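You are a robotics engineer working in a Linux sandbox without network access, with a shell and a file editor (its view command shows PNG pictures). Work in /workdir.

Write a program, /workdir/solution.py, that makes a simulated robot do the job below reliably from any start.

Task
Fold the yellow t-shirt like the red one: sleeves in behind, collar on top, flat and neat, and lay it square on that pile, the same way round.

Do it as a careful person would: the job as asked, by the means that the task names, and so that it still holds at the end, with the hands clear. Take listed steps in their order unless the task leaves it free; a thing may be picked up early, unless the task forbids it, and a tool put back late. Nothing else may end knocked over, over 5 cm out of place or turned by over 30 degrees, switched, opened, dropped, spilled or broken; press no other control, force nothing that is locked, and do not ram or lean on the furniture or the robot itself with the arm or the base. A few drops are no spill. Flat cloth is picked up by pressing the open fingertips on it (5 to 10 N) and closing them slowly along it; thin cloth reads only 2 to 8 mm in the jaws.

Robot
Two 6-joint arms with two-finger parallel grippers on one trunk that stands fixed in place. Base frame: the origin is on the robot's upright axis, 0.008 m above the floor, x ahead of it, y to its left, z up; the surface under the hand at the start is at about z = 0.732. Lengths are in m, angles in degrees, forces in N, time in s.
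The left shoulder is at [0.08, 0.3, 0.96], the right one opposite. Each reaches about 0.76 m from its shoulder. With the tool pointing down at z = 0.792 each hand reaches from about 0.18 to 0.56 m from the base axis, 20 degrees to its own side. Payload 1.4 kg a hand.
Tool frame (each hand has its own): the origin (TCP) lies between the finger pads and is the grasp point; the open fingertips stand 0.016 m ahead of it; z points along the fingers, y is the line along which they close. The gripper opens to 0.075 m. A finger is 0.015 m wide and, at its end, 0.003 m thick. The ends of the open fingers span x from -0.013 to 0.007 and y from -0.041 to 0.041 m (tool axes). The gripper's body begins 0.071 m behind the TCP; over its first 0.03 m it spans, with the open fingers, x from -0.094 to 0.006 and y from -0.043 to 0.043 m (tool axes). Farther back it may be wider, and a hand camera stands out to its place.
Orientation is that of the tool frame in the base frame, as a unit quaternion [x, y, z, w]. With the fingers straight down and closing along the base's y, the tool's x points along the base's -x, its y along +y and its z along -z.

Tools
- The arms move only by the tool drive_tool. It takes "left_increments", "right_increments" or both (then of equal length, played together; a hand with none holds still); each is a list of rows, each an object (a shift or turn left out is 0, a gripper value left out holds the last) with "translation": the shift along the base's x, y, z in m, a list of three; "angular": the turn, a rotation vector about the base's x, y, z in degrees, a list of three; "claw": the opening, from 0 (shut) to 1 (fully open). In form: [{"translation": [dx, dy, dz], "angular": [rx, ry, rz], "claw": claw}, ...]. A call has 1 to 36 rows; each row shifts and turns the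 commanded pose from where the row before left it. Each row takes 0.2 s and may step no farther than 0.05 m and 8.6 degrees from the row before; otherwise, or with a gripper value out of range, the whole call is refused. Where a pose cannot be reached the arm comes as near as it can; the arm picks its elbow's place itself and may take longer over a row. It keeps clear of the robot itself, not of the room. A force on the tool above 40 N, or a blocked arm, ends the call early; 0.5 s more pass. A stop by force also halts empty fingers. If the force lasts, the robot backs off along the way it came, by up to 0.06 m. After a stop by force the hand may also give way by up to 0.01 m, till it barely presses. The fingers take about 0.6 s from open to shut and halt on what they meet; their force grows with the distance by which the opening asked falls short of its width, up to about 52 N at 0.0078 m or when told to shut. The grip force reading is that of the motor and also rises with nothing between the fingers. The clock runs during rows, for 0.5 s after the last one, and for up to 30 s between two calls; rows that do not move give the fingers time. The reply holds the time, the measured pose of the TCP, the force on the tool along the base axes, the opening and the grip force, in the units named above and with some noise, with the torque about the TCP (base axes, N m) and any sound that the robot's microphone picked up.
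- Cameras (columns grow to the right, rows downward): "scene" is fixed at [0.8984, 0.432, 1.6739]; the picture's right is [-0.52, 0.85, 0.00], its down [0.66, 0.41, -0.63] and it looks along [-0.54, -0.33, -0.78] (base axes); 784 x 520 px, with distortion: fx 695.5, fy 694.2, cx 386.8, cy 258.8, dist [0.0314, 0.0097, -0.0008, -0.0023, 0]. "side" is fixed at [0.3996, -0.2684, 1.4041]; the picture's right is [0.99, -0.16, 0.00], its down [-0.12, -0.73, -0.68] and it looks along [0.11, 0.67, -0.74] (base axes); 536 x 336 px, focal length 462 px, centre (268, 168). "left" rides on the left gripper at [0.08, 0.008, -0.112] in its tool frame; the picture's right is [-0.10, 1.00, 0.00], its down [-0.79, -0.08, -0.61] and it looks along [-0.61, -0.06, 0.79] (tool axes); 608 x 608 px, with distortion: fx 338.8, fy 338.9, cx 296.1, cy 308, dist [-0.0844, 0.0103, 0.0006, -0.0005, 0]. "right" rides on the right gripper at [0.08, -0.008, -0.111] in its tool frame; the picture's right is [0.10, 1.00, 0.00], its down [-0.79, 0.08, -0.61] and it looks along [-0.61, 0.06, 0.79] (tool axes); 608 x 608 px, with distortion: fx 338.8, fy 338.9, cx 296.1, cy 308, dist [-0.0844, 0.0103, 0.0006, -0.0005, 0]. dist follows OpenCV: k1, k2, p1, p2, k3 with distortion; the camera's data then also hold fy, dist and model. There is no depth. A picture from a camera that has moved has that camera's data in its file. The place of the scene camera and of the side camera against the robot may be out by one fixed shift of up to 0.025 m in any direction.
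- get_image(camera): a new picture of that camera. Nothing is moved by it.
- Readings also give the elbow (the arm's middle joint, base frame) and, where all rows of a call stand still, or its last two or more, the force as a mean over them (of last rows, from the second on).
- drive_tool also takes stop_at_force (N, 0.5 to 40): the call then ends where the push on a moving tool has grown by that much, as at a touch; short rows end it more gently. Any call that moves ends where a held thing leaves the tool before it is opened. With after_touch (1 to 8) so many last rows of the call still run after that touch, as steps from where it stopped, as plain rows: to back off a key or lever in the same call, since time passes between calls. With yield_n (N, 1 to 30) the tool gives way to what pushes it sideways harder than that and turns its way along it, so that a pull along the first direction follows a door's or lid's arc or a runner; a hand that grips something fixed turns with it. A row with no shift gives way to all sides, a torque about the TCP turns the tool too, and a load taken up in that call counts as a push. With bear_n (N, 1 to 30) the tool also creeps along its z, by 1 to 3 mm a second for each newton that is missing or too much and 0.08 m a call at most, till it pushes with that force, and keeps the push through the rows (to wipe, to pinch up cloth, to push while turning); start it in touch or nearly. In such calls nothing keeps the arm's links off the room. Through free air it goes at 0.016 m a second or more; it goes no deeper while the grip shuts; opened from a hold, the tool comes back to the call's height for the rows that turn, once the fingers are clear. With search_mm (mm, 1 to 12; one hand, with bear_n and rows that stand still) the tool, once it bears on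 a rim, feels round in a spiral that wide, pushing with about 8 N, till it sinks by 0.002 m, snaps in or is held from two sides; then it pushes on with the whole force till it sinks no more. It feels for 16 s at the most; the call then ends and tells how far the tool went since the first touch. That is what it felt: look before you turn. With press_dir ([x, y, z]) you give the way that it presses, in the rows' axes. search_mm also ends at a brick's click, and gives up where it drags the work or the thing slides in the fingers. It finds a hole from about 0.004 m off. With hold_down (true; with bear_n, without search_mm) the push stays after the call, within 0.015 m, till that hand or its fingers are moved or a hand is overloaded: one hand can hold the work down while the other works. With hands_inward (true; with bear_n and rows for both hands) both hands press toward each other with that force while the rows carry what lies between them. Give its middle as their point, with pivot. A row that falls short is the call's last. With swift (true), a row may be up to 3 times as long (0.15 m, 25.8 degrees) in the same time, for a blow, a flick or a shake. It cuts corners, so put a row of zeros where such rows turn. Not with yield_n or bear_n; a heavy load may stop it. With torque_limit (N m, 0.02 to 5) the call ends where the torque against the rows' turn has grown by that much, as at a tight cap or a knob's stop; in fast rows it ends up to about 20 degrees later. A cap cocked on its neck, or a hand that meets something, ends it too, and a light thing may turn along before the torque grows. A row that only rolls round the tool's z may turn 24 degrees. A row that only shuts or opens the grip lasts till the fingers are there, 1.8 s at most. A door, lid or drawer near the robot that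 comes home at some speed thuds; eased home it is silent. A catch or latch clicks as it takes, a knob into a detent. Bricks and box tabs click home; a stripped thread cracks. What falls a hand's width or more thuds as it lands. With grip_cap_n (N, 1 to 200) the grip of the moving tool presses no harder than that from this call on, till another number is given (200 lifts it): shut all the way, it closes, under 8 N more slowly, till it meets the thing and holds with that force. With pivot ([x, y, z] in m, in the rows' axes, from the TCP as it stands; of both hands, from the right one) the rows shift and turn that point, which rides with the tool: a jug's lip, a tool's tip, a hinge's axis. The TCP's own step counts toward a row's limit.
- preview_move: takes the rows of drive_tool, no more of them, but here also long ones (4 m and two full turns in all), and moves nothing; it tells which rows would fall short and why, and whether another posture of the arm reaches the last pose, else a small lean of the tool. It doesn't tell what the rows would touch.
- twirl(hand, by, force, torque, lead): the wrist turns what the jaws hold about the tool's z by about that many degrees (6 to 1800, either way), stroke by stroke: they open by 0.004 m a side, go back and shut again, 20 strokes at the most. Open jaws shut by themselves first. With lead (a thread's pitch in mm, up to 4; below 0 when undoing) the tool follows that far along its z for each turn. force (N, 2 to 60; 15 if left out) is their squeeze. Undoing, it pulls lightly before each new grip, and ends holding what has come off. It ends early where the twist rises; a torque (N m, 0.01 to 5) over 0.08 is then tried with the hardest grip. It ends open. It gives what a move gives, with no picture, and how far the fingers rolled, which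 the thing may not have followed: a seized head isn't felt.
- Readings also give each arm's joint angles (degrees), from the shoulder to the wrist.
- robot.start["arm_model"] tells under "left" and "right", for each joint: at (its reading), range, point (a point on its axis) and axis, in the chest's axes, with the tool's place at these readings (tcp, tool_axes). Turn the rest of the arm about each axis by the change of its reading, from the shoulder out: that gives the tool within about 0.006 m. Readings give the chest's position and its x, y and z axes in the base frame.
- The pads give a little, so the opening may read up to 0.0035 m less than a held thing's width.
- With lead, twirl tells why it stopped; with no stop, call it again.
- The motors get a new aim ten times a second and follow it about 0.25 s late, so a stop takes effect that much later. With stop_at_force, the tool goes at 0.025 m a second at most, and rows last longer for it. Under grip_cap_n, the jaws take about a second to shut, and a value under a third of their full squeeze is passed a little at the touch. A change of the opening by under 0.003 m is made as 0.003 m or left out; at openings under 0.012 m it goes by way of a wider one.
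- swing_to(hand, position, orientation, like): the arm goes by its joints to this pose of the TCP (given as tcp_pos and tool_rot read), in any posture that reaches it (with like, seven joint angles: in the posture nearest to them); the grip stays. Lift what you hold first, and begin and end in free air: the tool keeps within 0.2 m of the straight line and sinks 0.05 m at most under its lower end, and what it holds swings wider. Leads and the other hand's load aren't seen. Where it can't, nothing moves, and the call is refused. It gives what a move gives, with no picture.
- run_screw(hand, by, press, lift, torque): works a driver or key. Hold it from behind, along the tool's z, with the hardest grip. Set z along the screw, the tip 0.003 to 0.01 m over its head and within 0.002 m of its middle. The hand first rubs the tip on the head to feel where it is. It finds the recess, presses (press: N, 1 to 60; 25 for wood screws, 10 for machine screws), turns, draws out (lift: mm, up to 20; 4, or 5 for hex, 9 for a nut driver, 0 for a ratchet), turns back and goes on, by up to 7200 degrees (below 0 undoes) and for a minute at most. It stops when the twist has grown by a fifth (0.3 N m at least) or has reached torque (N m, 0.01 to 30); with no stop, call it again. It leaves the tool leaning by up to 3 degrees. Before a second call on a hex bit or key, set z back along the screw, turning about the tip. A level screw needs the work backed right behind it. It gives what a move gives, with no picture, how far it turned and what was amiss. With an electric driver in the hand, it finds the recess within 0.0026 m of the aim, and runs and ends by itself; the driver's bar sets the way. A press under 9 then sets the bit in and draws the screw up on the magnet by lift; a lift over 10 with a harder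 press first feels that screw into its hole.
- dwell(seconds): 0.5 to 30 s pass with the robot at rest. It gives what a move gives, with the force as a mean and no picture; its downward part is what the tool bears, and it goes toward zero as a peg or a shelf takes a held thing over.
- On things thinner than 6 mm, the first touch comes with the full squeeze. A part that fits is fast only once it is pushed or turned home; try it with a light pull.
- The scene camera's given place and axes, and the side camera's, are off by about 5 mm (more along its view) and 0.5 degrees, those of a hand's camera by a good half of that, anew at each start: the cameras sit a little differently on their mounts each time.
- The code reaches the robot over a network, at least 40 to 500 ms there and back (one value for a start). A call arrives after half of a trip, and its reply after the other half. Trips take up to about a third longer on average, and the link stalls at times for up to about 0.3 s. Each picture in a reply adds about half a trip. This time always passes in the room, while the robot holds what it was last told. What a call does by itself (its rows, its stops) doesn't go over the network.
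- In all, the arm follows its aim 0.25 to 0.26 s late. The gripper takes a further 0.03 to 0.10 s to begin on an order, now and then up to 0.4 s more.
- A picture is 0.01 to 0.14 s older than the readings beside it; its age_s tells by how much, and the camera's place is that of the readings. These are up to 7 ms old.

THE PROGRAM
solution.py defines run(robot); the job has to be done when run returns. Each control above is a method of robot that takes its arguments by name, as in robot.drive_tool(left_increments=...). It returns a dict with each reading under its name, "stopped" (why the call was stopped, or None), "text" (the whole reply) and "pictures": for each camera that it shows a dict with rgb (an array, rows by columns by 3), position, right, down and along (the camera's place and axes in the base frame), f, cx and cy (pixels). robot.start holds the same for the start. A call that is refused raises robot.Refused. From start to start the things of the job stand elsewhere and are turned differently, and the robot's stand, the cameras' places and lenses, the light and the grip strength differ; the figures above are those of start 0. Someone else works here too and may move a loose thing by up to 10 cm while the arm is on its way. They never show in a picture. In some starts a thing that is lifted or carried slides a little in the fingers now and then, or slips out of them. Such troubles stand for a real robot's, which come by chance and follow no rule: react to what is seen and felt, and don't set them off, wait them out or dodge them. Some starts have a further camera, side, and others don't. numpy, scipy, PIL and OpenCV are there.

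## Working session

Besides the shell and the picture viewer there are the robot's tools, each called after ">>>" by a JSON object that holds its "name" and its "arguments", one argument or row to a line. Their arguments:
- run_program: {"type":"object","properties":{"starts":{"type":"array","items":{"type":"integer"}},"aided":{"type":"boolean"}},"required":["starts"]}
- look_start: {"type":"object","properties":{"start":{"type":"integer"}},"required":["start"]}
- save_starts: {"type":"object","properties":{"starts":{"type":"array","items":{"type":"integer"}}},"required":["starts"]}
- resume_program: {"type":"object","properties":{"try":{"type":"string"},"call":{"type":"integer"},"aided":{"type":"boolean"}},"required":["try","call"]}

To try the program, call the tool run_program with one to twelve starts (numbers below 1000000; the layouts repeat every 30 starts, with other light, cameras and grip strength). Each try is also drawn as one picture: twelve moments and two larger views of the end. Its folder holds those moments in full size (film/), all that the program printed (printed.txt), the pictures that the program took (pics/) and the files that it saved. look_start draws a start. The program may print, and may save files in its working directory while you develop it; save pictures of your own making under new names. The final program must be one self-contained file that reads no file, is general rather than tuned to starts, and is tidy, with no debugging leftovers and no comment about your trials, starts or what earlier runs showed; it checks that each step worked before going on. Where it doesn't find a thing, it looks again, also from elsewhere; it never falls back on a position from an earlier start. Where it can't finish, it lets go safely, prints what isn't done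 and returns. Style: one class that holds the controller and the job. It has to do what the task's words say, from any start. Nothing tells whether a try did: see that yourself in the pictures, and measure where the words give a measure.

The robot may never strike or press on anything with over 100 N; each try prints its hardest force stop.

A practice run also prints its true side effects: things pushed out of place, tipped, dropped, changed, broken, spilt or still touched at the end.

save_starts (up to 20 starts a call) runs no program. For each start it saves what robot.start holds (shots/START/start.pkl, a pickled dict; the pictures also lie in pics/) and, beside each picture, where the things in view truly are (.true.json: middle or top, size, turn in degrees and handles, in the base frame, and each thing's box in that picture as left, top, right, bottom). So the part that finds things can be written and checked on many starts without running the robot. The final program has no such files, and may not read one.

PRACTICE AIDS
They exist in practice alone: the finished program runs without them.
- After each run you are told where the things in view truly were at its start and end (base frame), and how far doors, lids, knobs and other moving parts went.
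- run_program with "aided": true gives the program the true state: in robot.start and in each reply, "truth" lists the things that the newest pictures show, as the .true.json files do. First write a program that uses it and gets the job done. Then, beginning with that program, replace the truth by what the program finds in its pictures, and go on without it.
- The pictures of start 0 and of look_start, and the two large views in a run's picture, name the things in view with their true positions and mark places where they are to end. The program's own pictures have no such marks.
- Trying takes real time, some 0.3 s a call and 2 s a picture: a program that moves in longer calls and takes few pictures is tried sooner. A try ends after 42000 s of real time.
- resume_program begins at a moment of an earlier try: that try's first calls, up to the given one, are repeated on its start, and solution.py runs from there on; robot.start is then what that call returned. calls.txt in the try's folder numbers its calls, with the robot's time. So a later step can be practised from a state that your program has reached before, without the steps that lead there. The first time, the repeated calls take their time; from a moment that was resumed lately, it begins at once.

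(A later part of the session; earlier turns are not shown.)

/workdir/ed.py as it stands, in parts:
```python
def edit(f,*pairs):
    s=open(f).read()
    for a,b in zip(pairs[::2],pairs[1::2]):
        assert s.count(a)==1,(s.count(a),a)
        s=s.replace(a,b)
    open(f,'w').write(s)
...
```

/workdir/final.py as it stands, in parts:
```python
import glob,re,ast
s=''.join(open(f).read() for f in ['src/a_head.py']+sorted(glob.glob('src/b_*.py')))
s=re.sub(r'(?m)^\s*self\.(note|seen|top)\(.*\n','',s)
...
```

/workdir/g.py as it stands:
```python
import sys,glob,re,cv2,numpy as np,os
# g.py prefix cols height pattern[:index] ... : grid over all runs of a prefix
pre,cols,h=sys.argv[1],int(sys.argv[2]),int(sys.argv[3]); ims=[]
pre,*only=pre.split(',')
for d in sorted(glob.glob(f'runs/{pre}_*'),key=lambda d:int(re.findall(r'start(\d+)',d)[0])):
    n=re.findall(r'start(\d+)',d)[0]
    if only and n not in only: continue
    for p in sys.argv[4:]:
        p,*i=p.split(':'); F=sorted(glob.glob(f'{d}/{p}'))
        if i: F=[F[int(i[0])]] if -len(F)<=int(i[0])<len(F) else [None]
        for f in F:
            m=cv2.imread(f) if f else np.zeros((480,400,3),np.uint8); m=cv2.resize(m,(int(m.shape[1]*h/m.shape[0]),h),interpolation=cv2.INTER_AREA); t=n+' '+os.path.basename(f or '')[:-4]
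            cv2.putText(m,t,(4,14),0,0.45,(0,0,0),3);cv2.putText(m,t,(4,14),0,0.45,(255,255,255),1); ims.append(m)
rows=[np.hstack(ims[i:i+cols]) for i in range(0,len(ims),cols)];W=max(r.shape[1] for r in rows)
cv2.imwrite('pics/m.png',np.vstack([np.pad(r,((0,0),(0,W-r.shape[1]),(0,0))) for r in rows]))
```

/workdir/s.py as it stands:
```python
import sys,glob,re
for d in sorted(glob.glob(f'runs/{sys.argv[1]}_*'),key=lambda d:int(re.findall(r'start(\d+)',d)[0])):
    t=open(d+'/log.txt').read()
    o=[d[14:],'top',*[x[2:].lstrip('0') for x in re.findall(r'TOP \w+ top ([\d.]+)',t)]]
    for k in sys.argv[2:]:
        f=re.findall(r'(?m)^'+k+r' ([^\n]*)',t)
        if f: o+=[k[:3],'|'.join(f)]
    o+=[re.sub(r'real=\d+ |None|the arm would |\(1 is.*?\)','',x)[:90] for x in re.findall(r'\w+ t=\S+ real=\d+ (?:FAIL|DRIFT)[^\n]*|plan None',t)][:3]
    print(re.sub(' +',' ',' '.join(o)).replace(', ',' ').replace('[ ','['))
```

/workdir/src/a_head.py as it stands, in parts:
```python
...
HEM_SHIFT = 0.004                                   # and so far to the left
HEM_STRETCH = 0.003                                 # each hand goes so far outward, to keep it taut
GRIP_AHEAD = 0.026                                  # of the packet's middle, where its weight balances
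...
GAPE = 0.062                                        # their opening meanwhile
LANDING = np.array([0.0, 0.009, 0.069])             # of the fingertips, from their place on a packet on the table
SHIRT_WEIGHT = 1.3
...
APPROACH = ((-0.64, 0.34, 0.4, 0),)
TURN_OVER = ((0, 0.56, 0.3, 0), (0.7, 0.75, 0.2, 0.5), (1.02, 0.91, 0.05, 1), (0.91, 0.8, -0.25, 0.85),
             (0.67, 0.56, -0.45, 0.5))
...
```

>>> {"name": "run_program", "arguments": {
  "starts": [816,846,876,906,936,812,813,814,817,821,822,825]
}}

```text
start 816: the program ran to its end; ended at 241 s after 138 calls; force stops 0; side effects: none; picture: runs/040_start816/film.png
truly, at the start (base frame, m): yellow t-shirt middle [0.469, -0.093, 0.747], its own corners (two of the hem, then the upper outer ends) [[0.236, -0.195, 0.747], [0.303, 0.099, 0.748], [0.619, 0.109, 0.748], [0.517, -0.34, 0.748]], the middle of its top edge [0.645, -0.133, 0.747], 100% lying open; folded red t-shirt middle [0.344, -0.508, 0.776], turned -122.0 degrees; folded white t-shirt middle [0.346, -0.507, 0.755], turned -124.0 degrees
truly, at the end (base frame, m): yellow t-shirt middle [0.336, -0.493, 0.797], its own corners (two of the hem, then the upper outer ends) [[0.434, -0.517, 0.793], [0.381, -0.552, 0.787], [0.371, -0.45, 0.795], [0.33, -0.539, 0.806]], the middle of its top edge [0.415, -0.557, 0.787], 28% lying open; folded red t-shirt middle [0.344, -0.508, 0.776], turned -122.0 degrees; folded white t-shirt middle [0.346, -0.507, 0.755], turned -124.0 degrees

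start 846: the program ran to its end; ended at 248 s after 138 calls; force stops 0; side effects: none; picture: runs/040_start846/film.png
truly, at the start (base frame, m): yellow t-shirt middle [0.469, -0.093, 0.735], its own corners (two of the hem, then the upper outer ends) [[0.236, -0.195, 0.735], [0.303, 0.099, 0.736], [0.619, 0.109, 0.736], [0.517, -0.34, 0.736]], the middle of its top edge [0.645, -0.133, 0.735], 100% lying open; folded red t-shirt middle [0.344, -0.508, 0.764], turned -122.0 degrees; folded white t-shirt middle [0.346, -0.507, 0.743], turned -124.0 degrees
truly, at the end (base frame, m): yellow t-shirt middle [0.334, -0.506, 0.786], its own corners (two of the hem, then the upper outer ends) [[0.429, -0.53, 0.777], [0.374, -0.594, 0.787], [0.368, -0.465, 0.784], [0.329, -0.553, 0.795]], the middle of its top edge [0.417, -0.561, 0.775], 27% lying open; folded red t-shirt middle [0.344, -0.508, 0.764], turned -122.0 degrees; folded white t-shirt middle [0.346, -0.507, 0.743], turned -124.0 degrees

start 876: the program ran to its end; ended at 247 s after 138 calls; force stops 0; side effects: none; picture: runs/040_start876/film.png
truly, at the start (base frame, m): yellow t-shirt middle [0.469, -0.093, 0.745], its own corners (two of the hem, then the upper outer ends) [[0.236, -0.195, 0.744], [0.303, 0.099, 0.745], [0.619, 0.109, 0.745], [0.517, -0.34, 0.745]], the middle of its top edge [0.645, -0.133, 0.744], 100% lying open; folded red t-shirt middle [0.344, -0.508, 0.773], turned -122.0 degrees; folded white t-shirt middle [0.346, -0.507, 0.752], turned -124.0 degrees
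truly, at the end (base frame, m): yellow t-shirt middle [0.336, -0.503, 0.795], its own corners (two of the hem, then the upper outer ends) [[0.432, -0.53, 0.794], [0.378, -0.608, 0.785], [0.368, -0.455, 0.793], [0.329, -0.539, 0.803]], the middle of its top edge [0.413, -0.566, 0.787], 28% lying open; folded red t-shirt middle [0.344, -0.508, 0.773], turned -122.0 degrees; folded white t-shirt middle [0.346, -0.507, 0.752], turned -124.0 degrees

start 906: the program ran to its end; ended at 276 s after 138 calls; force stops 0; side effects: none; picture: runs/040_start906/film.png
truly, at the start (base frame, m): yellow t-shirt middle [0.469, -0.093, 0.752], its own corners (two of the hem, then the upper outer ends) [[0.236, -0.195, 0.751], [0.303, 0.099, 0.752], [0.619, 0.109, 0.752], [0.517, -0.34, 0.752]], the middle of its top edge [0.645, -0.133, 0.751], 100% lying open; folded red t-shirt middle [0.344, -0.508, 0.78], turned -122.0 degrees; folded white t-shirt middle [0.346, -0.507, 0.759], turned -124.0 degrees
truly, at the end (base frame, m): yellow t-shirt middle [0.333, -0.498, 0.801], its own corners (two of the hem, then the upper outer ends) [[0.428, -0.519, 0.799], [0.379, -0.583, 0.791], [0.371, -0.454, 0.799], [0.331, -0.541, 0.807]], the middle of its top edge [0.413, -0.565, 0.792], 28% lying open; folded red t-shirt middle [0.344, -0.508, 0.78], turned -122.0 degrees; folded white t-shirt middle [0.346, -0.507, 0.759], turned -124.0 degrees

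start 936: the program ran to its end; ended at 251 s after 138 calls; force stops 0; side effects: none; picture: runs/040_start936/film.png
truly, at the start (base frame, m): yellow t-shirt middle [0.469, -0.093, 0.743], its own corners (two of the hem, then the upper outer ends) [[0.236, -0.195, 0.743], [0.303, 0.099, 0.743], [0.619, 0.109, 0.744], [0.517, -0.34, 0.744]], the middle of its top edge [0.645, -0.133, 0.743], 100% lying open; folded red t-shirt middle [0.344, -0.508, 0.771], turned -122.0 degrees; folded white t-shirt middle [0.346, -0.507, 0.751], turned -124.0 degrees
truly, at the end (base frame, m): yellow t-shirt middle [0.337, -0.49, 0.793], its own corners (two of the hem, then the upper outer ends) [[0.438, -0.502, 0.789], [0.385, -0.587, 0.793], [0.368, -0.46, 0.791], [0.337, -0.527, 0.802]], the middle of its top edge [0.419, -0.548, 0.785], 29% lying open; folded red t-shirt middle [0.344, -0.508, 0.771], turned -122.0 degrees; folded white t-shirt middle [0.346, -0.507, 0.751], turned -124.0 degrees

start 812: the program ran to its end; ended at 241 s after 147 calls; force stops 0; side effects: none; picture: runs/040_start812/film.png
truly, at the start (base frame, m): yellow t-shirt middle [0.448, 0.079, 0.743], its own corners (two of the hem, then the upper outer ends) [[0.253, -0.084, 0.742], [0.234, 0.217, 0.743], [0.535, 0.315, 0.743], [0.563, -0.145, 0.743]], the middle of its top edge [0.628, 0.09, 0.742], 100% lying open; folded red t-shirt middle [0.545, -0.316, 0.771], turned -116.0 degrees; folded white t-shirt middle [0.546, -0.311, 0.75], turned -119.0 degrees
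truly, at the end (base frame, m): yellow t-shirt middle [0.536, -0.314, 0.794], its own corners (two of the hem, then the upper outer ends) [[0.621, -0.336, 0.79], [0.598, -0.372, 0.783], [0.576, -0.292, 0.79], [0.547, -0.367, 0.803]], the middle of its top edge [0.626, -0.359, 0.783], 28% lying open; folded red t-shirt middle [0.545, -0.316, 0.771], turned -116.0 degrees; folded white t-shirt middle [0.546, -0.311, 0.75], turned -119.0 degrees

start 813: the program ran to its end; ended at 276 s after 147 calls; force stops 0; side effects: none; picture: runs/040_start813/film.png
truly, at the start (base frame, m): yellow t-shirt middle [0.438, 0.042, 0.746], its own corners (two of the hem, then the upper outer ends) [[0.209, -0.067, 0.746], [0.265, 0.229, 0.747], [0.581, 0.25, 0.747], [0.495, -0.203, 0.747]], the middle of its top edge [0.616, 0.009, 0.746], 100% lying open; folded red t-shirt middle [0.35, -0.381, 0.774], turned -87.0 degrees; folded white t-shirt middle [0.355, -0.373, 0.754], turned -90.0 degrees
truly, at the end (base frame, m): yellow t-shirt middle [0.341, -0.378, 0.797], its own corners (two of the hem, then the upper outer ends) [[0.435, -0.343, 0.789], [0.424, -0.443, 0.795], [0.375, -0.366, 0.793], [0.363, -0.407, 0.805]], the middle of its top edge [0.435, -0.385, 0.786], 27% lying open; folded red t-shirt middle [0.35, -0.381, 0.774], turned -87.0 degrees; folded white t-shirt middle [0.355, -0.373, 0.754], turned -90.0 degrees

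start 814: the program ran to its end; ended at 249 s after 147 calls; force stops 0; side effects: none; picture: runs/040_start814/film.png
truly, at the start (base frame, m): yellow t-shirt middle [0.422, 0.039, 0.75], its own corners (two of the hem, then the upper outer ends) [[0.243, -0.141, 0.749], [0.197, 0.157, 0.75], [0.487, 0.282, 0.751], [0.558, -0.173, 0.751]], the middle of its top edge [0.6, 0.067, 0.749], 100% lying open; folded red t-shirt middle [0.391, -0.372, 0.778], turned -114.0 degrees; folded white t-shirt middle [0.392, -0.368, 0.757], turned -117.0 degrees
truly, at the end (base frame, m): yellow t-shirt middle [0.386, -0.367, 0.801], its own corners (two of the hem, then the upper outer ends) [[0.481, -0.374, 0.798], [0.439, -0.458, 0.803], [0.41, -0.381, 0.793], [0.391, -0.398, 0.806]], the middle of its top edge [0.477, -0.407, 0.794], 27% lying open; folded red t-shirt middle [0.391, -0.372, 0.778], turned -114.0 degrees; folded white t-shirt middle [0.392, -0.368, 0.757], turned -117.0 degrees

start 817: the program ran to its end; ended at 233 s after 138 calls; force stops 0; side effects: none; picture: runs/040_start817/film.png
truly, at the start (base frame, m): yellow t-shirt middle [0.487, 0.091, 0.75], its own corners (two of the hem, then the upper outer ends) [[0.252, -0.005, 0.749], [0.325, 0.287, 0.75], [0.642, 0.29, 0.751], [0.529, -0.157, 0.751]], the middle of its top edge [0.662, 0.048, 0.749], 100% lying open; folded red t-shirt middle [0.506, -0.295, 0.778], turned -48.0 degrees; folded white t-shirt middle [0.505, -0.292, 0.758], turned -51.0 degrees
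truly, at the end (base frame, m): yellow t-shirt middle [0.489, -0.303, 0.803], its own corners (two of the hem, then the upper outer ends) [[0.534, -0.22, 0.795], [0.539, -0.253, 0.79], [0.46, -0.261, 0.797], [0.543, -0.324, 0.814]], the middle of its top edge [0.556, -0.23, 0.79], 25% lying open; folded red t-shirt middle [0.506, -0.295, 0.778], turned -48.0 degrees; folded white t-shirt middle [0.505, -0.292, 0.758], turned -51.0 degrees

start 821: the program ran to its end; ended at 272 s after 138 calls; force stops 0; side effects: none; picture: runs/040_start821/film.png
truly, at the start (base frame, m): yellow t-shirt middle [0.494, -0.082, 0.749], its own corners (two of the hem, then the upper outer ends) [[0.286, -0.227, 0.748], [0.293, 0.074, 0.749], [0.601, 0.146, 0.75], [0.59, -0.314, 0.75]], the middle of its top edge [0.675, -0.086, 0.748], 100% lying open; folded red t-shirt middle [0.366, -0.484, 0.777], turned -60.0 degrees; folded white t-shirt middle [0.366, -0.478, 0.757], turned -63.0 degrees
truly, at the end (base frame, m): yellow t-shirt middle [0.364, -0.489, 0.798], its own corners (two of the hem, then the upper outer ends) [[0.428, -0.432, 0.795], [0.45, -0.502, 0.789], [0.369, -0.44, 0.797], [0.403, -0.516, 0.802]], the middle of its top edge [0.446, -0.434, 0.789], 29% lying open; folded red t-shirt middle [0.365, -0.484, 0.777], turned -60.0 degrees; folded white t-shirt middle [0.366, -0.478, 0.757], turned -63.0 degrees

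start 822: the program ran to its end; ended at 261 s after 147 calls; force stops 0; side effects: none; picture: runs/040_start822/film.png
truly, at the start (base frame, m): yellow t-shirt middle [0.398, 0.018, 0.738], its own corners (two of the hem, then the upper outer ends) [[0.203, -0.145, 0.737], [0.184, 0.156, 0.738], [0.485, 0.254, 0.739], [0.513, -0.205, 0.739]], the middle of its top edge [0.578, 0.029, 0.737], 100% lying open; folded red t-shirt middle [0.271, -0.335, 0.766], turned -95.0 degrees; folded white t-shirt middle [0.276, -0.33, 0.746], turned -97.0 degrees
truly, at the end (base frame, m): yellow t-shirt middle [0.259, -0.333, 0.788], its own corners (two of the hem, then the upper outer ends) [[0.355, -0.309, 0.783], [0.336, -0.398, 0.788], [0.277, -0.317, 0.781], [0.275, -0.372, 0.797]], the middle of its top edge [0.356, -0.347, 0.779], 27% lying open; folded red t-shirt middle [0.27, -0.335, 0.766], turned -95.0 degrees; folded white t-shirt middle [0.276, -0.33, 0.746], turned -97.0 degrees

start 825: the program ran to its end; ended at 226 s after 138 calls; force stops 0; side effects: none; picture: runs/040_start825/film.png
truly, at the start (base frame, m): yellow t-shirt middle [0.512, 0.019, 0.735], its own corners (two of the hem, then the upper outer ends) [[0.324, -0.152, 0.735], [0.293, 0.147, 0.736], [0.589, 0.258, 0.736], [0.637, -0.2, 0.736]], the middle of its top edge [0.692, 0.037, 0.735], 100% lying open; folded red t-shirt middle [0.355, -0.411, 0.763], turned -115.0 degrees; folded white t-shirt middle [0.358, -0.409, 0.743], turned -118.0 degrees
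truly, at the end (base frame, m): yellow t-shirt middle [0.34, -0.404, 0.785], its own corners (two of the hem, then the upper outer ends) [[0.422, -0.423, 0.784], [0.388, -0.491, 0.78], [0.383, -0.382, 0.783], [0.349, -0.434, 0.785]], the middle of its top edge [0.433, -0.447, 0.775], 29% lying open; folded red t-shirt middle [0.355, -0.411, 0.763], turned -115.0 degrees; folded white t-shirt middle [0.358, -0.409, 0.743], turned -118.0 degrees
```

```bash
cd /workdir && python3 s.py 040 PINCH PACKET END; python3 g.py 040 6 300 'T*packet.jpg:-1' 'T*end.jpg:-1'; cp pics/m.png pics/m1.png; python3 g.py 040,816,876,821 4 330 '*hem_left.jpg' '*hem_right.jpg' '*laid_left.jpg' '*laid_right.jpg'
```

```text
812 top PIN 2.2|1.6|3.0|1.9|3.5 3.8 PAC [200 176] -3.5 END [-1 -2] 1 [198 178] [-98 99 -91 88]|[-2 -2] 0 [199 174] [-101 97 -89 85]
813 top PIN 2.0|1.2|2.3|1.8|2.5 2.8 PAC [198 186] -2.9 END [2 6] 0 [201 170] [-98 102 -79 92]|[0 6] -2 [192 172] [-98 97 -79 93]
814 top PIN 2.7|1.2|3.1|1.2|2.0 2.7 PAC [196 187] -2.7 END [5 15] 1 [208 167] [-97 110 -70 100]|[2 10] 3 [201 169] [-96 104 -78 98]
816 top PIN 2.3|1.8|2.3|1.3|3.1 2.3 PAC [198 189] -2.6 END [-1 6] -1 [194 184] [-99 96 -85 99]|[-3 7] -1 [196 185] [-102 96 -84 99]
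817 top PIN 2.3|2.0|2.7|2.7|2.3 3.1 PAC [202 182] -4.9 END [-3 2] 11 [185 167] [-107 97 -73 91]|[-7 9] 4 [202 160] [-111 97 -72 91]
821 top PIN 2.0|2.0|2.4|1.0|2.4 2.7 PAC [198 173] -0.7 END [4 -10] -1 [190 189] [-92 100 -104 85]|[3 -8] 1 [197 186] [-95 102 -101 85]
822 top PIN 2.2|1.6|2.4|1.8|2.4 3.2 PAC [198 182] -2.3 END [-5 9] 3 [208 175] [-105 102 -83 94]|[-2 2] -2 [195 183] [-102 97 -87 94]
825 top PIN 2.7|1.1|2.1|1.5|2.3 2.5 PAC [202 180] -3.5 END [-6 1] 3 [204 179] [-104 98 -92 94]|[-8 2] 3 [202 180] [-106 97 -91 94]
846 top PIN 3.0|1.9|1.9|2.2|2.2 3.0 PAC [199 182] -0.3 END [4 -5] 2 [194 184] [-90 103 -99 88]|[1 -2] 2 [196 180] [-94 101 -93 88]
876 top PIN 1.8|0.9|1.8|1.8|3.2 2.8 PAC [194 186] -2.3 END [6 -3] -1 [195 185] [-90 104 -94 91]|[4 0] -0 [193 181] [-92 100 -90 91]
906 top PIN 2.5|1.8|2.0|1.6|2.3 2.7 PAC [200 182] 0.5 END [1 1] -1 [197 179] [-100 100 -89 91]|[-3 3] -1 [198 178] [-103 96 -86 92]
936 top PIN 3.1|1.2|1.9|1.4|2.2 2.6 PAC [199 190] -0.6 END [0 15] -1 [197 183] [-99 98 -77 106]|[-4 13] 2 [195 181] [-103 96 -77 104]
```

View /workdir/pics/m1.png

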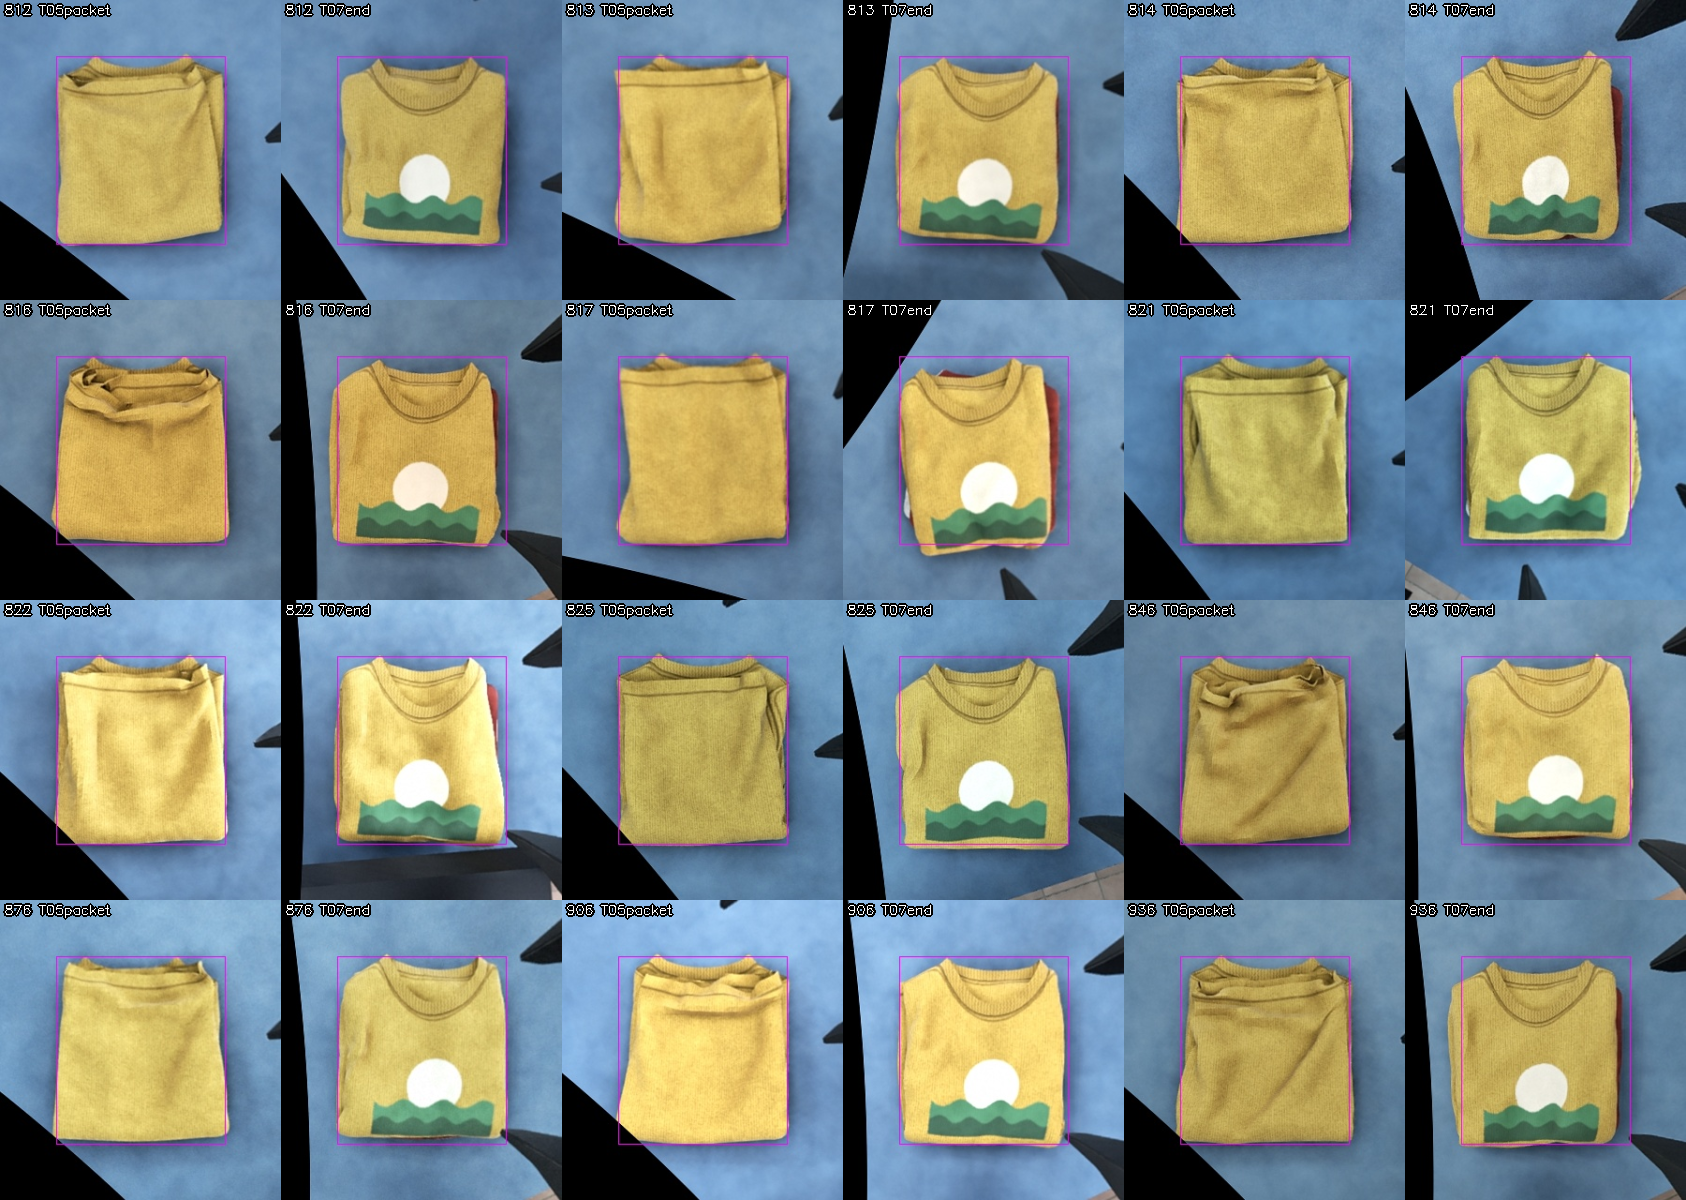

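View /workdir/pics/m.png

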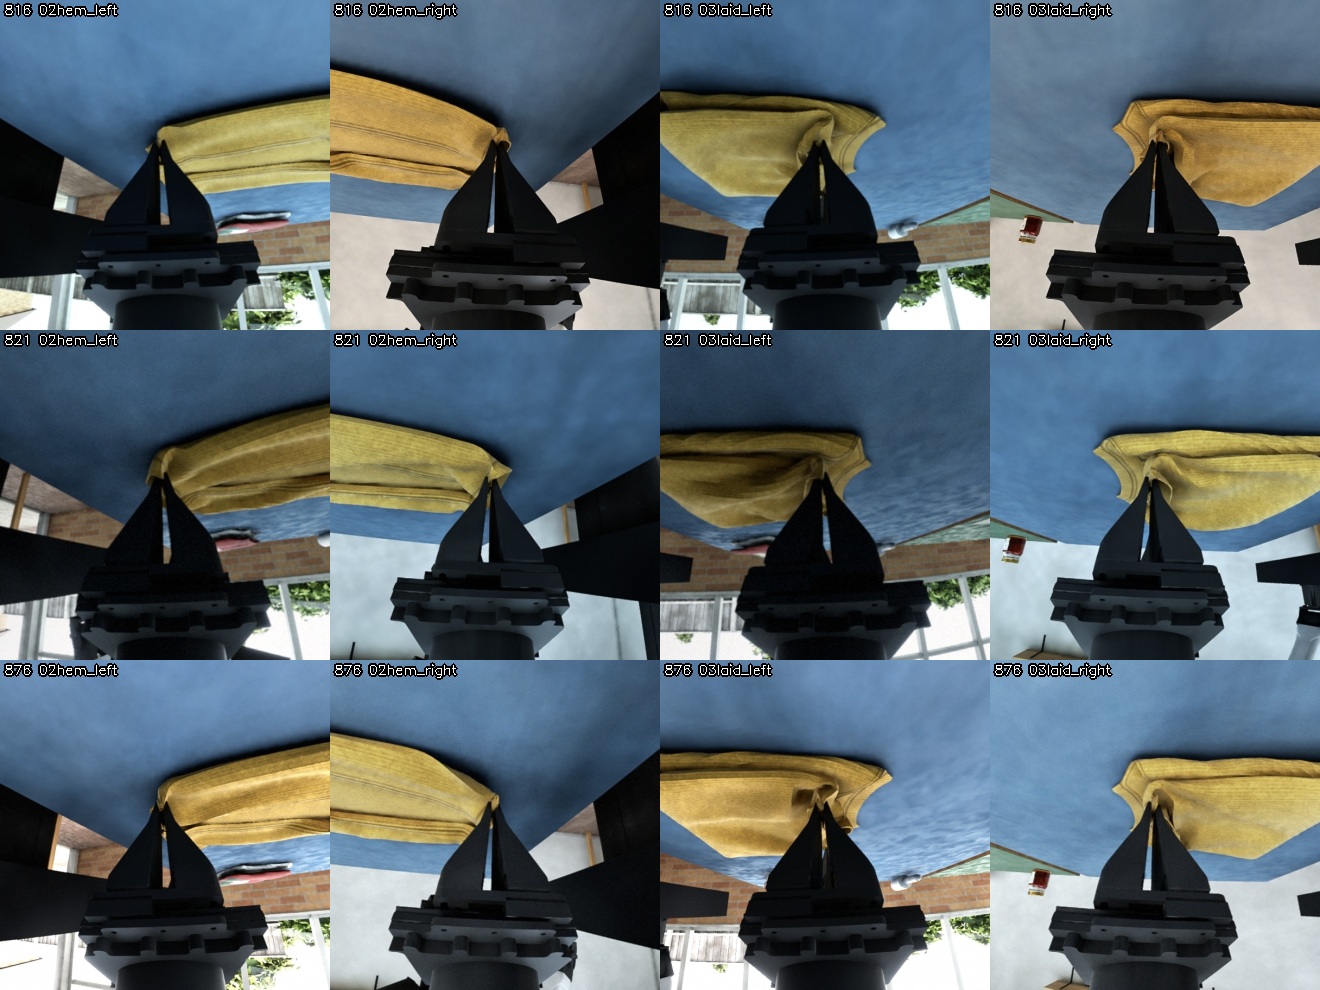

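```bash
cd /workdir && python3 - <<'E'
from ed import *
edit('src/a_head.py',
'LANDING = np.array([0.0, 0.009, 0.069])             #','LANDING = np.array([0.001, 0.008, 0.069])           #',
'''(0.7, 0.75, 0.2, 0.5), (1.02, 0.91, 0.05, 1), (0.91, 0.8, -0.25, 0.85),''','''(0.7, 0.76, 0.2, 0.5), (1.02, 0.925, 0.05, 1), (0.91, 0.81, -0.25, 0.85),''',
'HEM_STRETCH = 0.003','HEM_STRETCH = 0.004')
E
python3 final.py && python3 -c "import solution" && cp solution.py final_041.py
```

```text
unused field yellow
undefined set()
1043 lines
```

>>> {"name": "run_program", "arguments": {
  "starts": [20,21,22,23,24,25,26,27,28,29]
}}

```text
start 20: the program ran to its end; ended at 227 s after 133 calls; force stops 0; side effects: none; picture: runs/041_start20/film.png
truly, at the start (base frame, m): yellow t-shirt middle [0.456, -0.012, 0.75], its own corners (two of the hem, then the upper outer ends) [[0.242, -0.15, 0.749], [0.26, 0.15, 0.75], [0.57, 0.212, 0.751], [0.543, -0.248, 0.751]], the middle of its top edge [0.636, -0.023, 0.749], 100% lying open; folded red t-shirt middle [0.339, -0.415, 0.778], turned -120.0 degrees; folded white t-shirt middle [0.342, -0.413, 0.758], turned -123.0 degrees
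truly, at the end (base frame, m): yellow t-shirt middle [0.325, -0.416, 0.8], its own corners (two of the hem, then the upper outer ends) [[0.41, -0.44, 0.795], [0.369, -0.499, 0.803], [0.356, -0.411, 0.794], [0.329, -0.453, 0.811]], the middle of its top edge [0.412, -0.469, 0.79], 28% lying open; folded red t-shirt middle [0.339, -0.415, 0.778], turned -120.0 degrees; folded white t-shirt middle [0.342, -0.413, 0.758], turned -123.0 degrees

start 21: the program ran to its end; ended at 245 s after 133 calls; force stops 0; side effects: none; picture: runs/041_start21/film.png
truly, at the start (base frame, m): yellow t-shirt middle [0.529, 0.081, 0.752], its own corners (two of the hem, then the upper outer ends) [[0.367, -0.114, 0.751], [0.294, 0.178, 0.752], [0.571, 0.329, 0.752], [0.683, -0.117, 0.752]], the middle of its top edge [0.704, 0.125, 0.751], 100% lying open; folded red t-shirt middle [0.444, -0.383, 0.78], turned -69.0 degrees; folded white t-shirt middle [0.447, -0.372, 0.759], turned -72.0 degrees
truly, at the end (base frame, m): yellow t-shirt middle [0.437, -0.388, 0.802], its own corners (two of the hem, then the upper outer ends) [[0.514, -0.335, 0.798], [0.546, -0.413, 0.805], [0.465, -0.379, 0.795], [0.461, -0.411, 0.805]], the middle of its top edge [0.522, -0.348, 0.798], 28% lying open; folded red t-shirt middle [0.444, -0.383, 0.78], turned -69.0 degrees; folded white t-shirt middle [0.447, -0.372, 0.759], turned -72.0 degrees

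start 22: the program ran to its end; ended at 225 s after 133 calls; force stops 0; side effects: none; picture: runs/041_start22/film.png
truly, at the start (base frame, m): yellow t-shirt middle [0.503, 0.035, 0.734], its own corners (two of the hem, then the upper outer ends) [[0.324, -0.145, 0.734], [0.277, 0.152, 0.734], [0.567, 0.279, 0.735], [0.639, -0.176, 0.735]], the middle of its top edge [0.681, 0.064, 0.734], 100% lying open; folded red t-shirt middle [0.541, -0.352, 0.762], turned -102.0 degrees; folded white t-shirt middle [0.545, -0.349, 0.742], turned -104.0 degrees
truly, at the end (base frame, m): yellow t-shirt middle [0.534, -0.36, 0.785], its own corners (two of the hem, then the upper outer ends) [[0.621, -0.359, 0.778], [0.609, -0.404, 0.774], [0.576, -0.324, 0.785], [0.543, -0.383, 0.792]], the middle of its top edge [0.633, -0.372, 0.774], 27% lying open; folded red t-shirt middle [0.541, -0.352, 0.762], turned -102.0 degrees; folded white t-shirt middle [0.545, -0.349, 0.742], turned -104.0 degrees

start 23: the program ran to its end; ended at 229 s after 133 calls; force stops 0; side effects: none; picture: runs/041_start23/film.png
truly, at the start (base frame, m): yellow t-shirt middle [0.535, -0.083, 0.738], its own corners (two of the hem, then the upper outer ends) [[0.327, -0.229, 0.737], [0.333, 0.072, 0.738], [0.641, 0.145, 0.738], [0.631, -0.315, 0.738]], the middle of its top edge [0.715, -0.087, 0.737], 100% lying open; folded red t-shirt middle [0.44, -0.476, 0.766], turned -99.0 degrees; folded white t-shirt middle [0.446, -0.472, 0.745], turned -101.0 degrees
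truly, at the end (base frame, m): yellow t-shirt middle [0.43, -0.483, 0.788], its own corners (two of the hem, then the upper outer ends) [[0.517, -0.476, 0.78], [0.483, -0.494, 0.777], [0.467, -0.455, 0.787], [0.455, -0.521, 0.797]], the middle of its top edge [0.532, -0.492, 0.778], 29% lying open; folded red t-shirt middle [0.44, -0.476, 0.766], turned -99.0 degrees; folded white t-shirt middle [0.446, -0.472, 0.745], turned -101.0 degrees

start 24: the program ran to its end; ended at 252 s after 142 calls; force stops 0; side effects: none; picture: runs/041_start24/film.png
truly, at the start (base frame, m): yellow t-shirt middle [0.379, 0.011, 0.748], its own corners (two of the hem, then the upper outer ends) [[0.179, -0.147, 0.748], [0.169, 0.154, 0.748], [0.472, 0.244, 0.749], [0.488, -0.216, 0.749]], the middle of its top edge [0.559, 0.017, 0.747], 100% lying open; folded red t-shirt middle [0.347, -0.402, 0.776], turned -121.0 degrees; folded white t-shirt middle [0.349, -0.398, 0.756], turned -124.0 degrees
truly, at the end (base frame, m): yellow t-shirt middle [0.333, -0.4, 0.798], its own corners (two of the hem, then the upper outer ends) [[0.416, -0.424, 0.791], [0.384, -0.45, 0.788], [0.373, -0.381, 0.796], [0.333, -0.447, 0.808]], the middle of its top edge [0.425, -0.442, 0.788], 28% lying open; folded red t-shirt middle [0.347, -0.402, 0.776], turned -121.0 degrees; folded white t-shirt middle [0.349, -0.398, 0.756], turned -124.0 degrees

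start 25: the program ran to its end; ended at 233 s after 163 calls; force stops 0; side effects: none; picture: runs/041_start25/film.png
truly, at the start (base frame, m): yellow t-shirt middle [0.625, -0.015, 0.737], its own corners (two of the hem, then the upper outer ends) [[0.371, -0.016, 0.737], [0.548, 0.228, 0.737], [0.842, 0.111, 0.738], [0.571, -0.261, 0.738]], the middle of its top edge [0.77, -0.121, 0.736], 100% lying open; folded red t-shirt middle [0.282, -0.273, 0.765], turned -134.0 degrees; folded white t-shirt middle [0.291, -0.273, 0.745], turned -137.0 degrees
truly, at the end (base frame, m): yellow t-shirt middle [0.606, 0.001, 0.742], its own corners (two of the hem, then the upper outer ends) [[0.406, 0.05, 0.747], [0.46, 0.126, 0.755], [0.776, 0.123, 0.737], [0.621, -0.056, 0.765]], the middle of its top edge [0.749, -0.112, 0.736], 70% lying open; folded red t-shirt middle [0.282, -0.273, 0.765], turned -134.0 degrees; folded white t-shirt middle [0.291, -0.273, 0.745], turned -137.0 degrees; lint roller middle [0.404, -0.639, 0.76], turned -138.0 degrees
Not done: the shirt doesn't lie neatly folded on the pile (a side of the shirt can't be turned in).

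start 26: the program ran to its end; ended at 306 s after 142 calls; force stops 0; side effects: none; picture: runs/041_start26/film.png
truly, at the start (base frame, m): yellow t-shirt middle [0.41, 0.099, 0.742], its own corners (two of the hem, then the upper outer ends) [[0.22, -0.07, 0.741], [0.192, 0.23, 0.742], [0.49, 0.337, 0.742], [0.532, -0.121, 0.742]], the middle of its top edge [0.589, 0.115, 0.741], 100% lying open; folded red t-shirt middle [0.315, -0.316, 0.77], turned -64.0 degrees; folded white t-shirt middle [0.317, -0.308, 0.749], turned -66.0 degrees
truly, at the end (base frame, m): yellow t-shirt middle [0.314, -0.323, 0.791], its own corners (two of the hem, then the upper outer ends) [[0.372, -0.253, 0.789], [0.413, -0.332, 0.782], [0.316, -0.283, 0.787], [0.352, -0.339, 0.795]], the middle of its top edge [0.402, -0.274, 0.781], 30% lying open; folded red t-shirt middle [0.315, -0.316, 0.77], turned -64.0 degrees; folded white t-shirt middle [0.317, -0.308, 0.749], turned -66.0 degrees

start 27: the program ran to its end; ended at 256 s after 142 calls; force stops 0; side effects: none; picture: runs/041_start27/film.png
truly, at the start (base frame, m): yellow t-shirt middle [0.431, 0.125, 0.746], its own corners (two of the hem, then the upper outer ends) [[0.273, -0.074, 0.745], [0.194, 0.217, 0.746], [0.468, 0.374, 0.747], [0.589, -0.07, 0.747]], the middle of its top edge [0.605, 0.172, 0.745], 100% lying open; folded red t-shirt middle [0.535, -0.27, 0.774], turned -68.0 degrees; folded white t-shirt middle [0.537, -0.259, 0.753], turned -70.0 degrees
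truly, at the end (base frame, m): yellow t-shirt middle [0.525, -0.272, 0.797], its own corners (two of the hem, then the upper outer ends) [[0.588, -0.201, 0.793], [0.63, -0.289, 0.794], [0.531, -0.255, 0.789], [0.557, -0.299, 0.806]], the middle of its top edge [0.616, -0.232, 0.789], 27% lying open; folded red t-shirt middle [0.534, -0.27, 0.774], turned -68.0 degrees; folded white t-shirt middle [0.537, -0.259, 0.753], turned -70.0 degrees

start 28: the program ran to its end; ended at 239 s after 133 calls; force stops 0; side effects: none; picture: runs/041_start28/film.png
truly, at the start (base frame, m): yellow t-shirt middle [0.505, 0.081, 0.733], its own corners (two of the hem, then the upper outer ends) [[0.262, 0.006, 0.733], [0.361, 0.291, 0.733], [0.676, 0.266, 0.734], [0.526, -0.169, 0.734]], the middle of its top edge [0.675, 0.023, 0.733], 100% lying open; folded red t-shirt middle [0.546, -0.324, 0.761], turned -110.0 degrees; folded white t-shirt middle [0.551, -0.321, 0.741], turned -112.0 degrees
truly, at the end (base frame, m): yellow t-shirt middle [0.537, -0.325, 0.786], its own corners (two of the hem, then the upper outer ends) [[0.626, -0.327, 0.779], [0.6, -0.355, 0.773], [0.571, -0.287, 0.786], [0.548, -0.375, 0.792]], the middle of its top edge [0.639, -0.349, 0.773], 27% lying open; folded red t-shirt middle [0.546, -0.324, 0.761], turned -110.0 degrees; folded white t-shirt middle [0.551, -0.321, 0.741], turned -112.0 degrees

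start 29: the program ran to its end; ended at 258 s after 142 calls; force stops 0; side effects: none; picture: runs/041_start29/film.png
truly, at the start (base frame, m): yellow t-shirt middle [0.464, 0.185, 0.749], its own corners (two of the hem, then the upper outer ends) [[0.248, 0.05, 0.749], [0.271, 0.351, 0.749], [0.582, 0.407, 0.75], [0.548, -0.052, 0.75]], the middle of its top edge [0.644, 0.171, 0.748], 100% lying open; folded red t-shirt middle [0.492, -0.239, 0.777], turned -95.0 degrees; folded white t-shirt middle [0.496, -0.235, 0.757], turned -98.0 degrees
truly, at the end (base frame, m): yellow t-shirt middle [0.487, -0.234, 0.799], its own corners (two of the hem, then the upper outer ends) [[0.575, -0.21, 0.794], [0.546, -0.254, 0.789], [0.504, -0.196, 0.797], [0.508, -0.28, 0.808]], the middle of its top edge [0.592, -0.237, 0.788], 29% lying open; folded red t-shirt middle [0.492, -0.239, 0.777], turned -95.0 degrees; folded white t-shirt middle [0.496, -0.235, 0.757], turned -98.0 degrees
```

```bash
cd /workdir && ls && cat ev.py && ls runs | tail -15
```

```text
an.py
cal.py
cal2.py
cal3.py
cal4.py
cal5.py
cal6.py
calls.py
e.py
e1.py
ed.py
ev.py
exp.py
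exp_027.py
exp_step.py
fin.py
final.py
final_039.py
final_041.py
free1.pkl
free10.pkl
free14.pkl
free44.pkl
free9.pkl
g.py
kin.py
lib.py
mk.sh
mont.py
off.py
ortho.py
pics
runs
s.py
shots
solution.py
src
src_027
src_035
src_038
src_v1
start0
state
t1.py
t10.py
t11.py
t12.py
t13.py
t14.py
t15.py
t16.py
t17.py
t18.py
t19.py
t2.py
t20.py
t3.py
t4.py
t5.py
t6.py
t7.py
t8.py
t9.py
tab.py
# measures the end of tries from the program's own pictures
import sys,glob,re,json,cv2,numpy as np
from solution import *
ims=[]
for d in sorted(glob.glob(f'runs/{sys.argv[1]}_*'),key=lambda d:int(re.findall(r'start(\d+)',d)[0])):
    c=ShirtFolder.__new__(ShirtFolder); c.table=0.74; c.table_top=np.ones(MAP_X.shape,np.uint8)
    c.camera_pose=lambda v:(v.place,v.axes)
    def view(f):
        j=json.load(open(f[:-3]+'json')); return Record(shot=j,rgb=cv2.imread(f)[...,::-1].copy(),place=np.array(j['position']),axes=Rotation.from_matrix(np.array([j['right'],j['down'],j['along']]).T).as_matrix())
    V=[view(f) for f in sorted(glob.glob(d+'/pics/*right.png'))[-7:]]
    end=V[-1]; red=max(V,key=lambda v:c.colours(v).red.sum()*(np.linalg.norm(v.place-end.place)<0.12))
    for _ in range(3):
        mid=end.place+0.37*(turn(np.radians(23.5)*end.axes[:,0])@end.axes[:,2]); c.table_top=(map_distance(mid)<0.2).astype(np.uint8)
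        P=c.measure_pile([red]); c.table+=(red.place[2]-c.table-PILE_RIM)*(1-0.357/P.size.sum())
    P=c.measure_pile([red]); m=c.patch([end],'yellow',0.056); k=c.box(c.rim(m),P.yaw); u,v=local(P,c.rim(m)); mm=lambda a:(1000*np.array(a)).round().astype(int)
    e=np.array([-u.min()-.0995,u.max()-.0995,-v.min()-.09,v.max()-.09]); n=re.findall(r'start(\d+)',d)[0]
    print(n,'off',mm(local(P,k.origin)),'yaw %.0f'%(k.yaw-P.yaw),'size',mm(k.size),'edges',mm(e),'worst size/edge',mm([np.abs(k.size-[.199,.18]).max(),np.abs(e).max()]),open(d+'/printed.txt').read().strip())
    U,W=np.meshgrid(np.arange(.15,-.15,-.0008),np.arange(.14,-.14,-.0008),indexing='ij');Q=P.origin+U[...,None]*P.axes[0]+W[...,None]*P.axes[1];Q[...,2]=c.table+.056
    o=cv2.remap(end.rgb,*[a.astype('f') for a in c.project(end,Q)],cv2.INTER_CUBIC); cv2.rectangle(o,(62,63),(288,312),(255,0,255),1); cv2.putText(o,n,(4,18),0,0.6,(255,255,255),2); ims.append(o[...,::-1])
ims+=[0*ims[0]]*(-len(ims)%4)
cv2.imwrite('pics/m.png',np.vstack([np.hstack(ims[i:i+4]) for i in range(0,len(ims),4)]))
040_start825
040_start846
040_start876
040_start906
040_start936
041_start20
041_start21
041_start22
041_start23
041_start24
041_start25
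041_start26
041_start27
041_start28
041_start29
```

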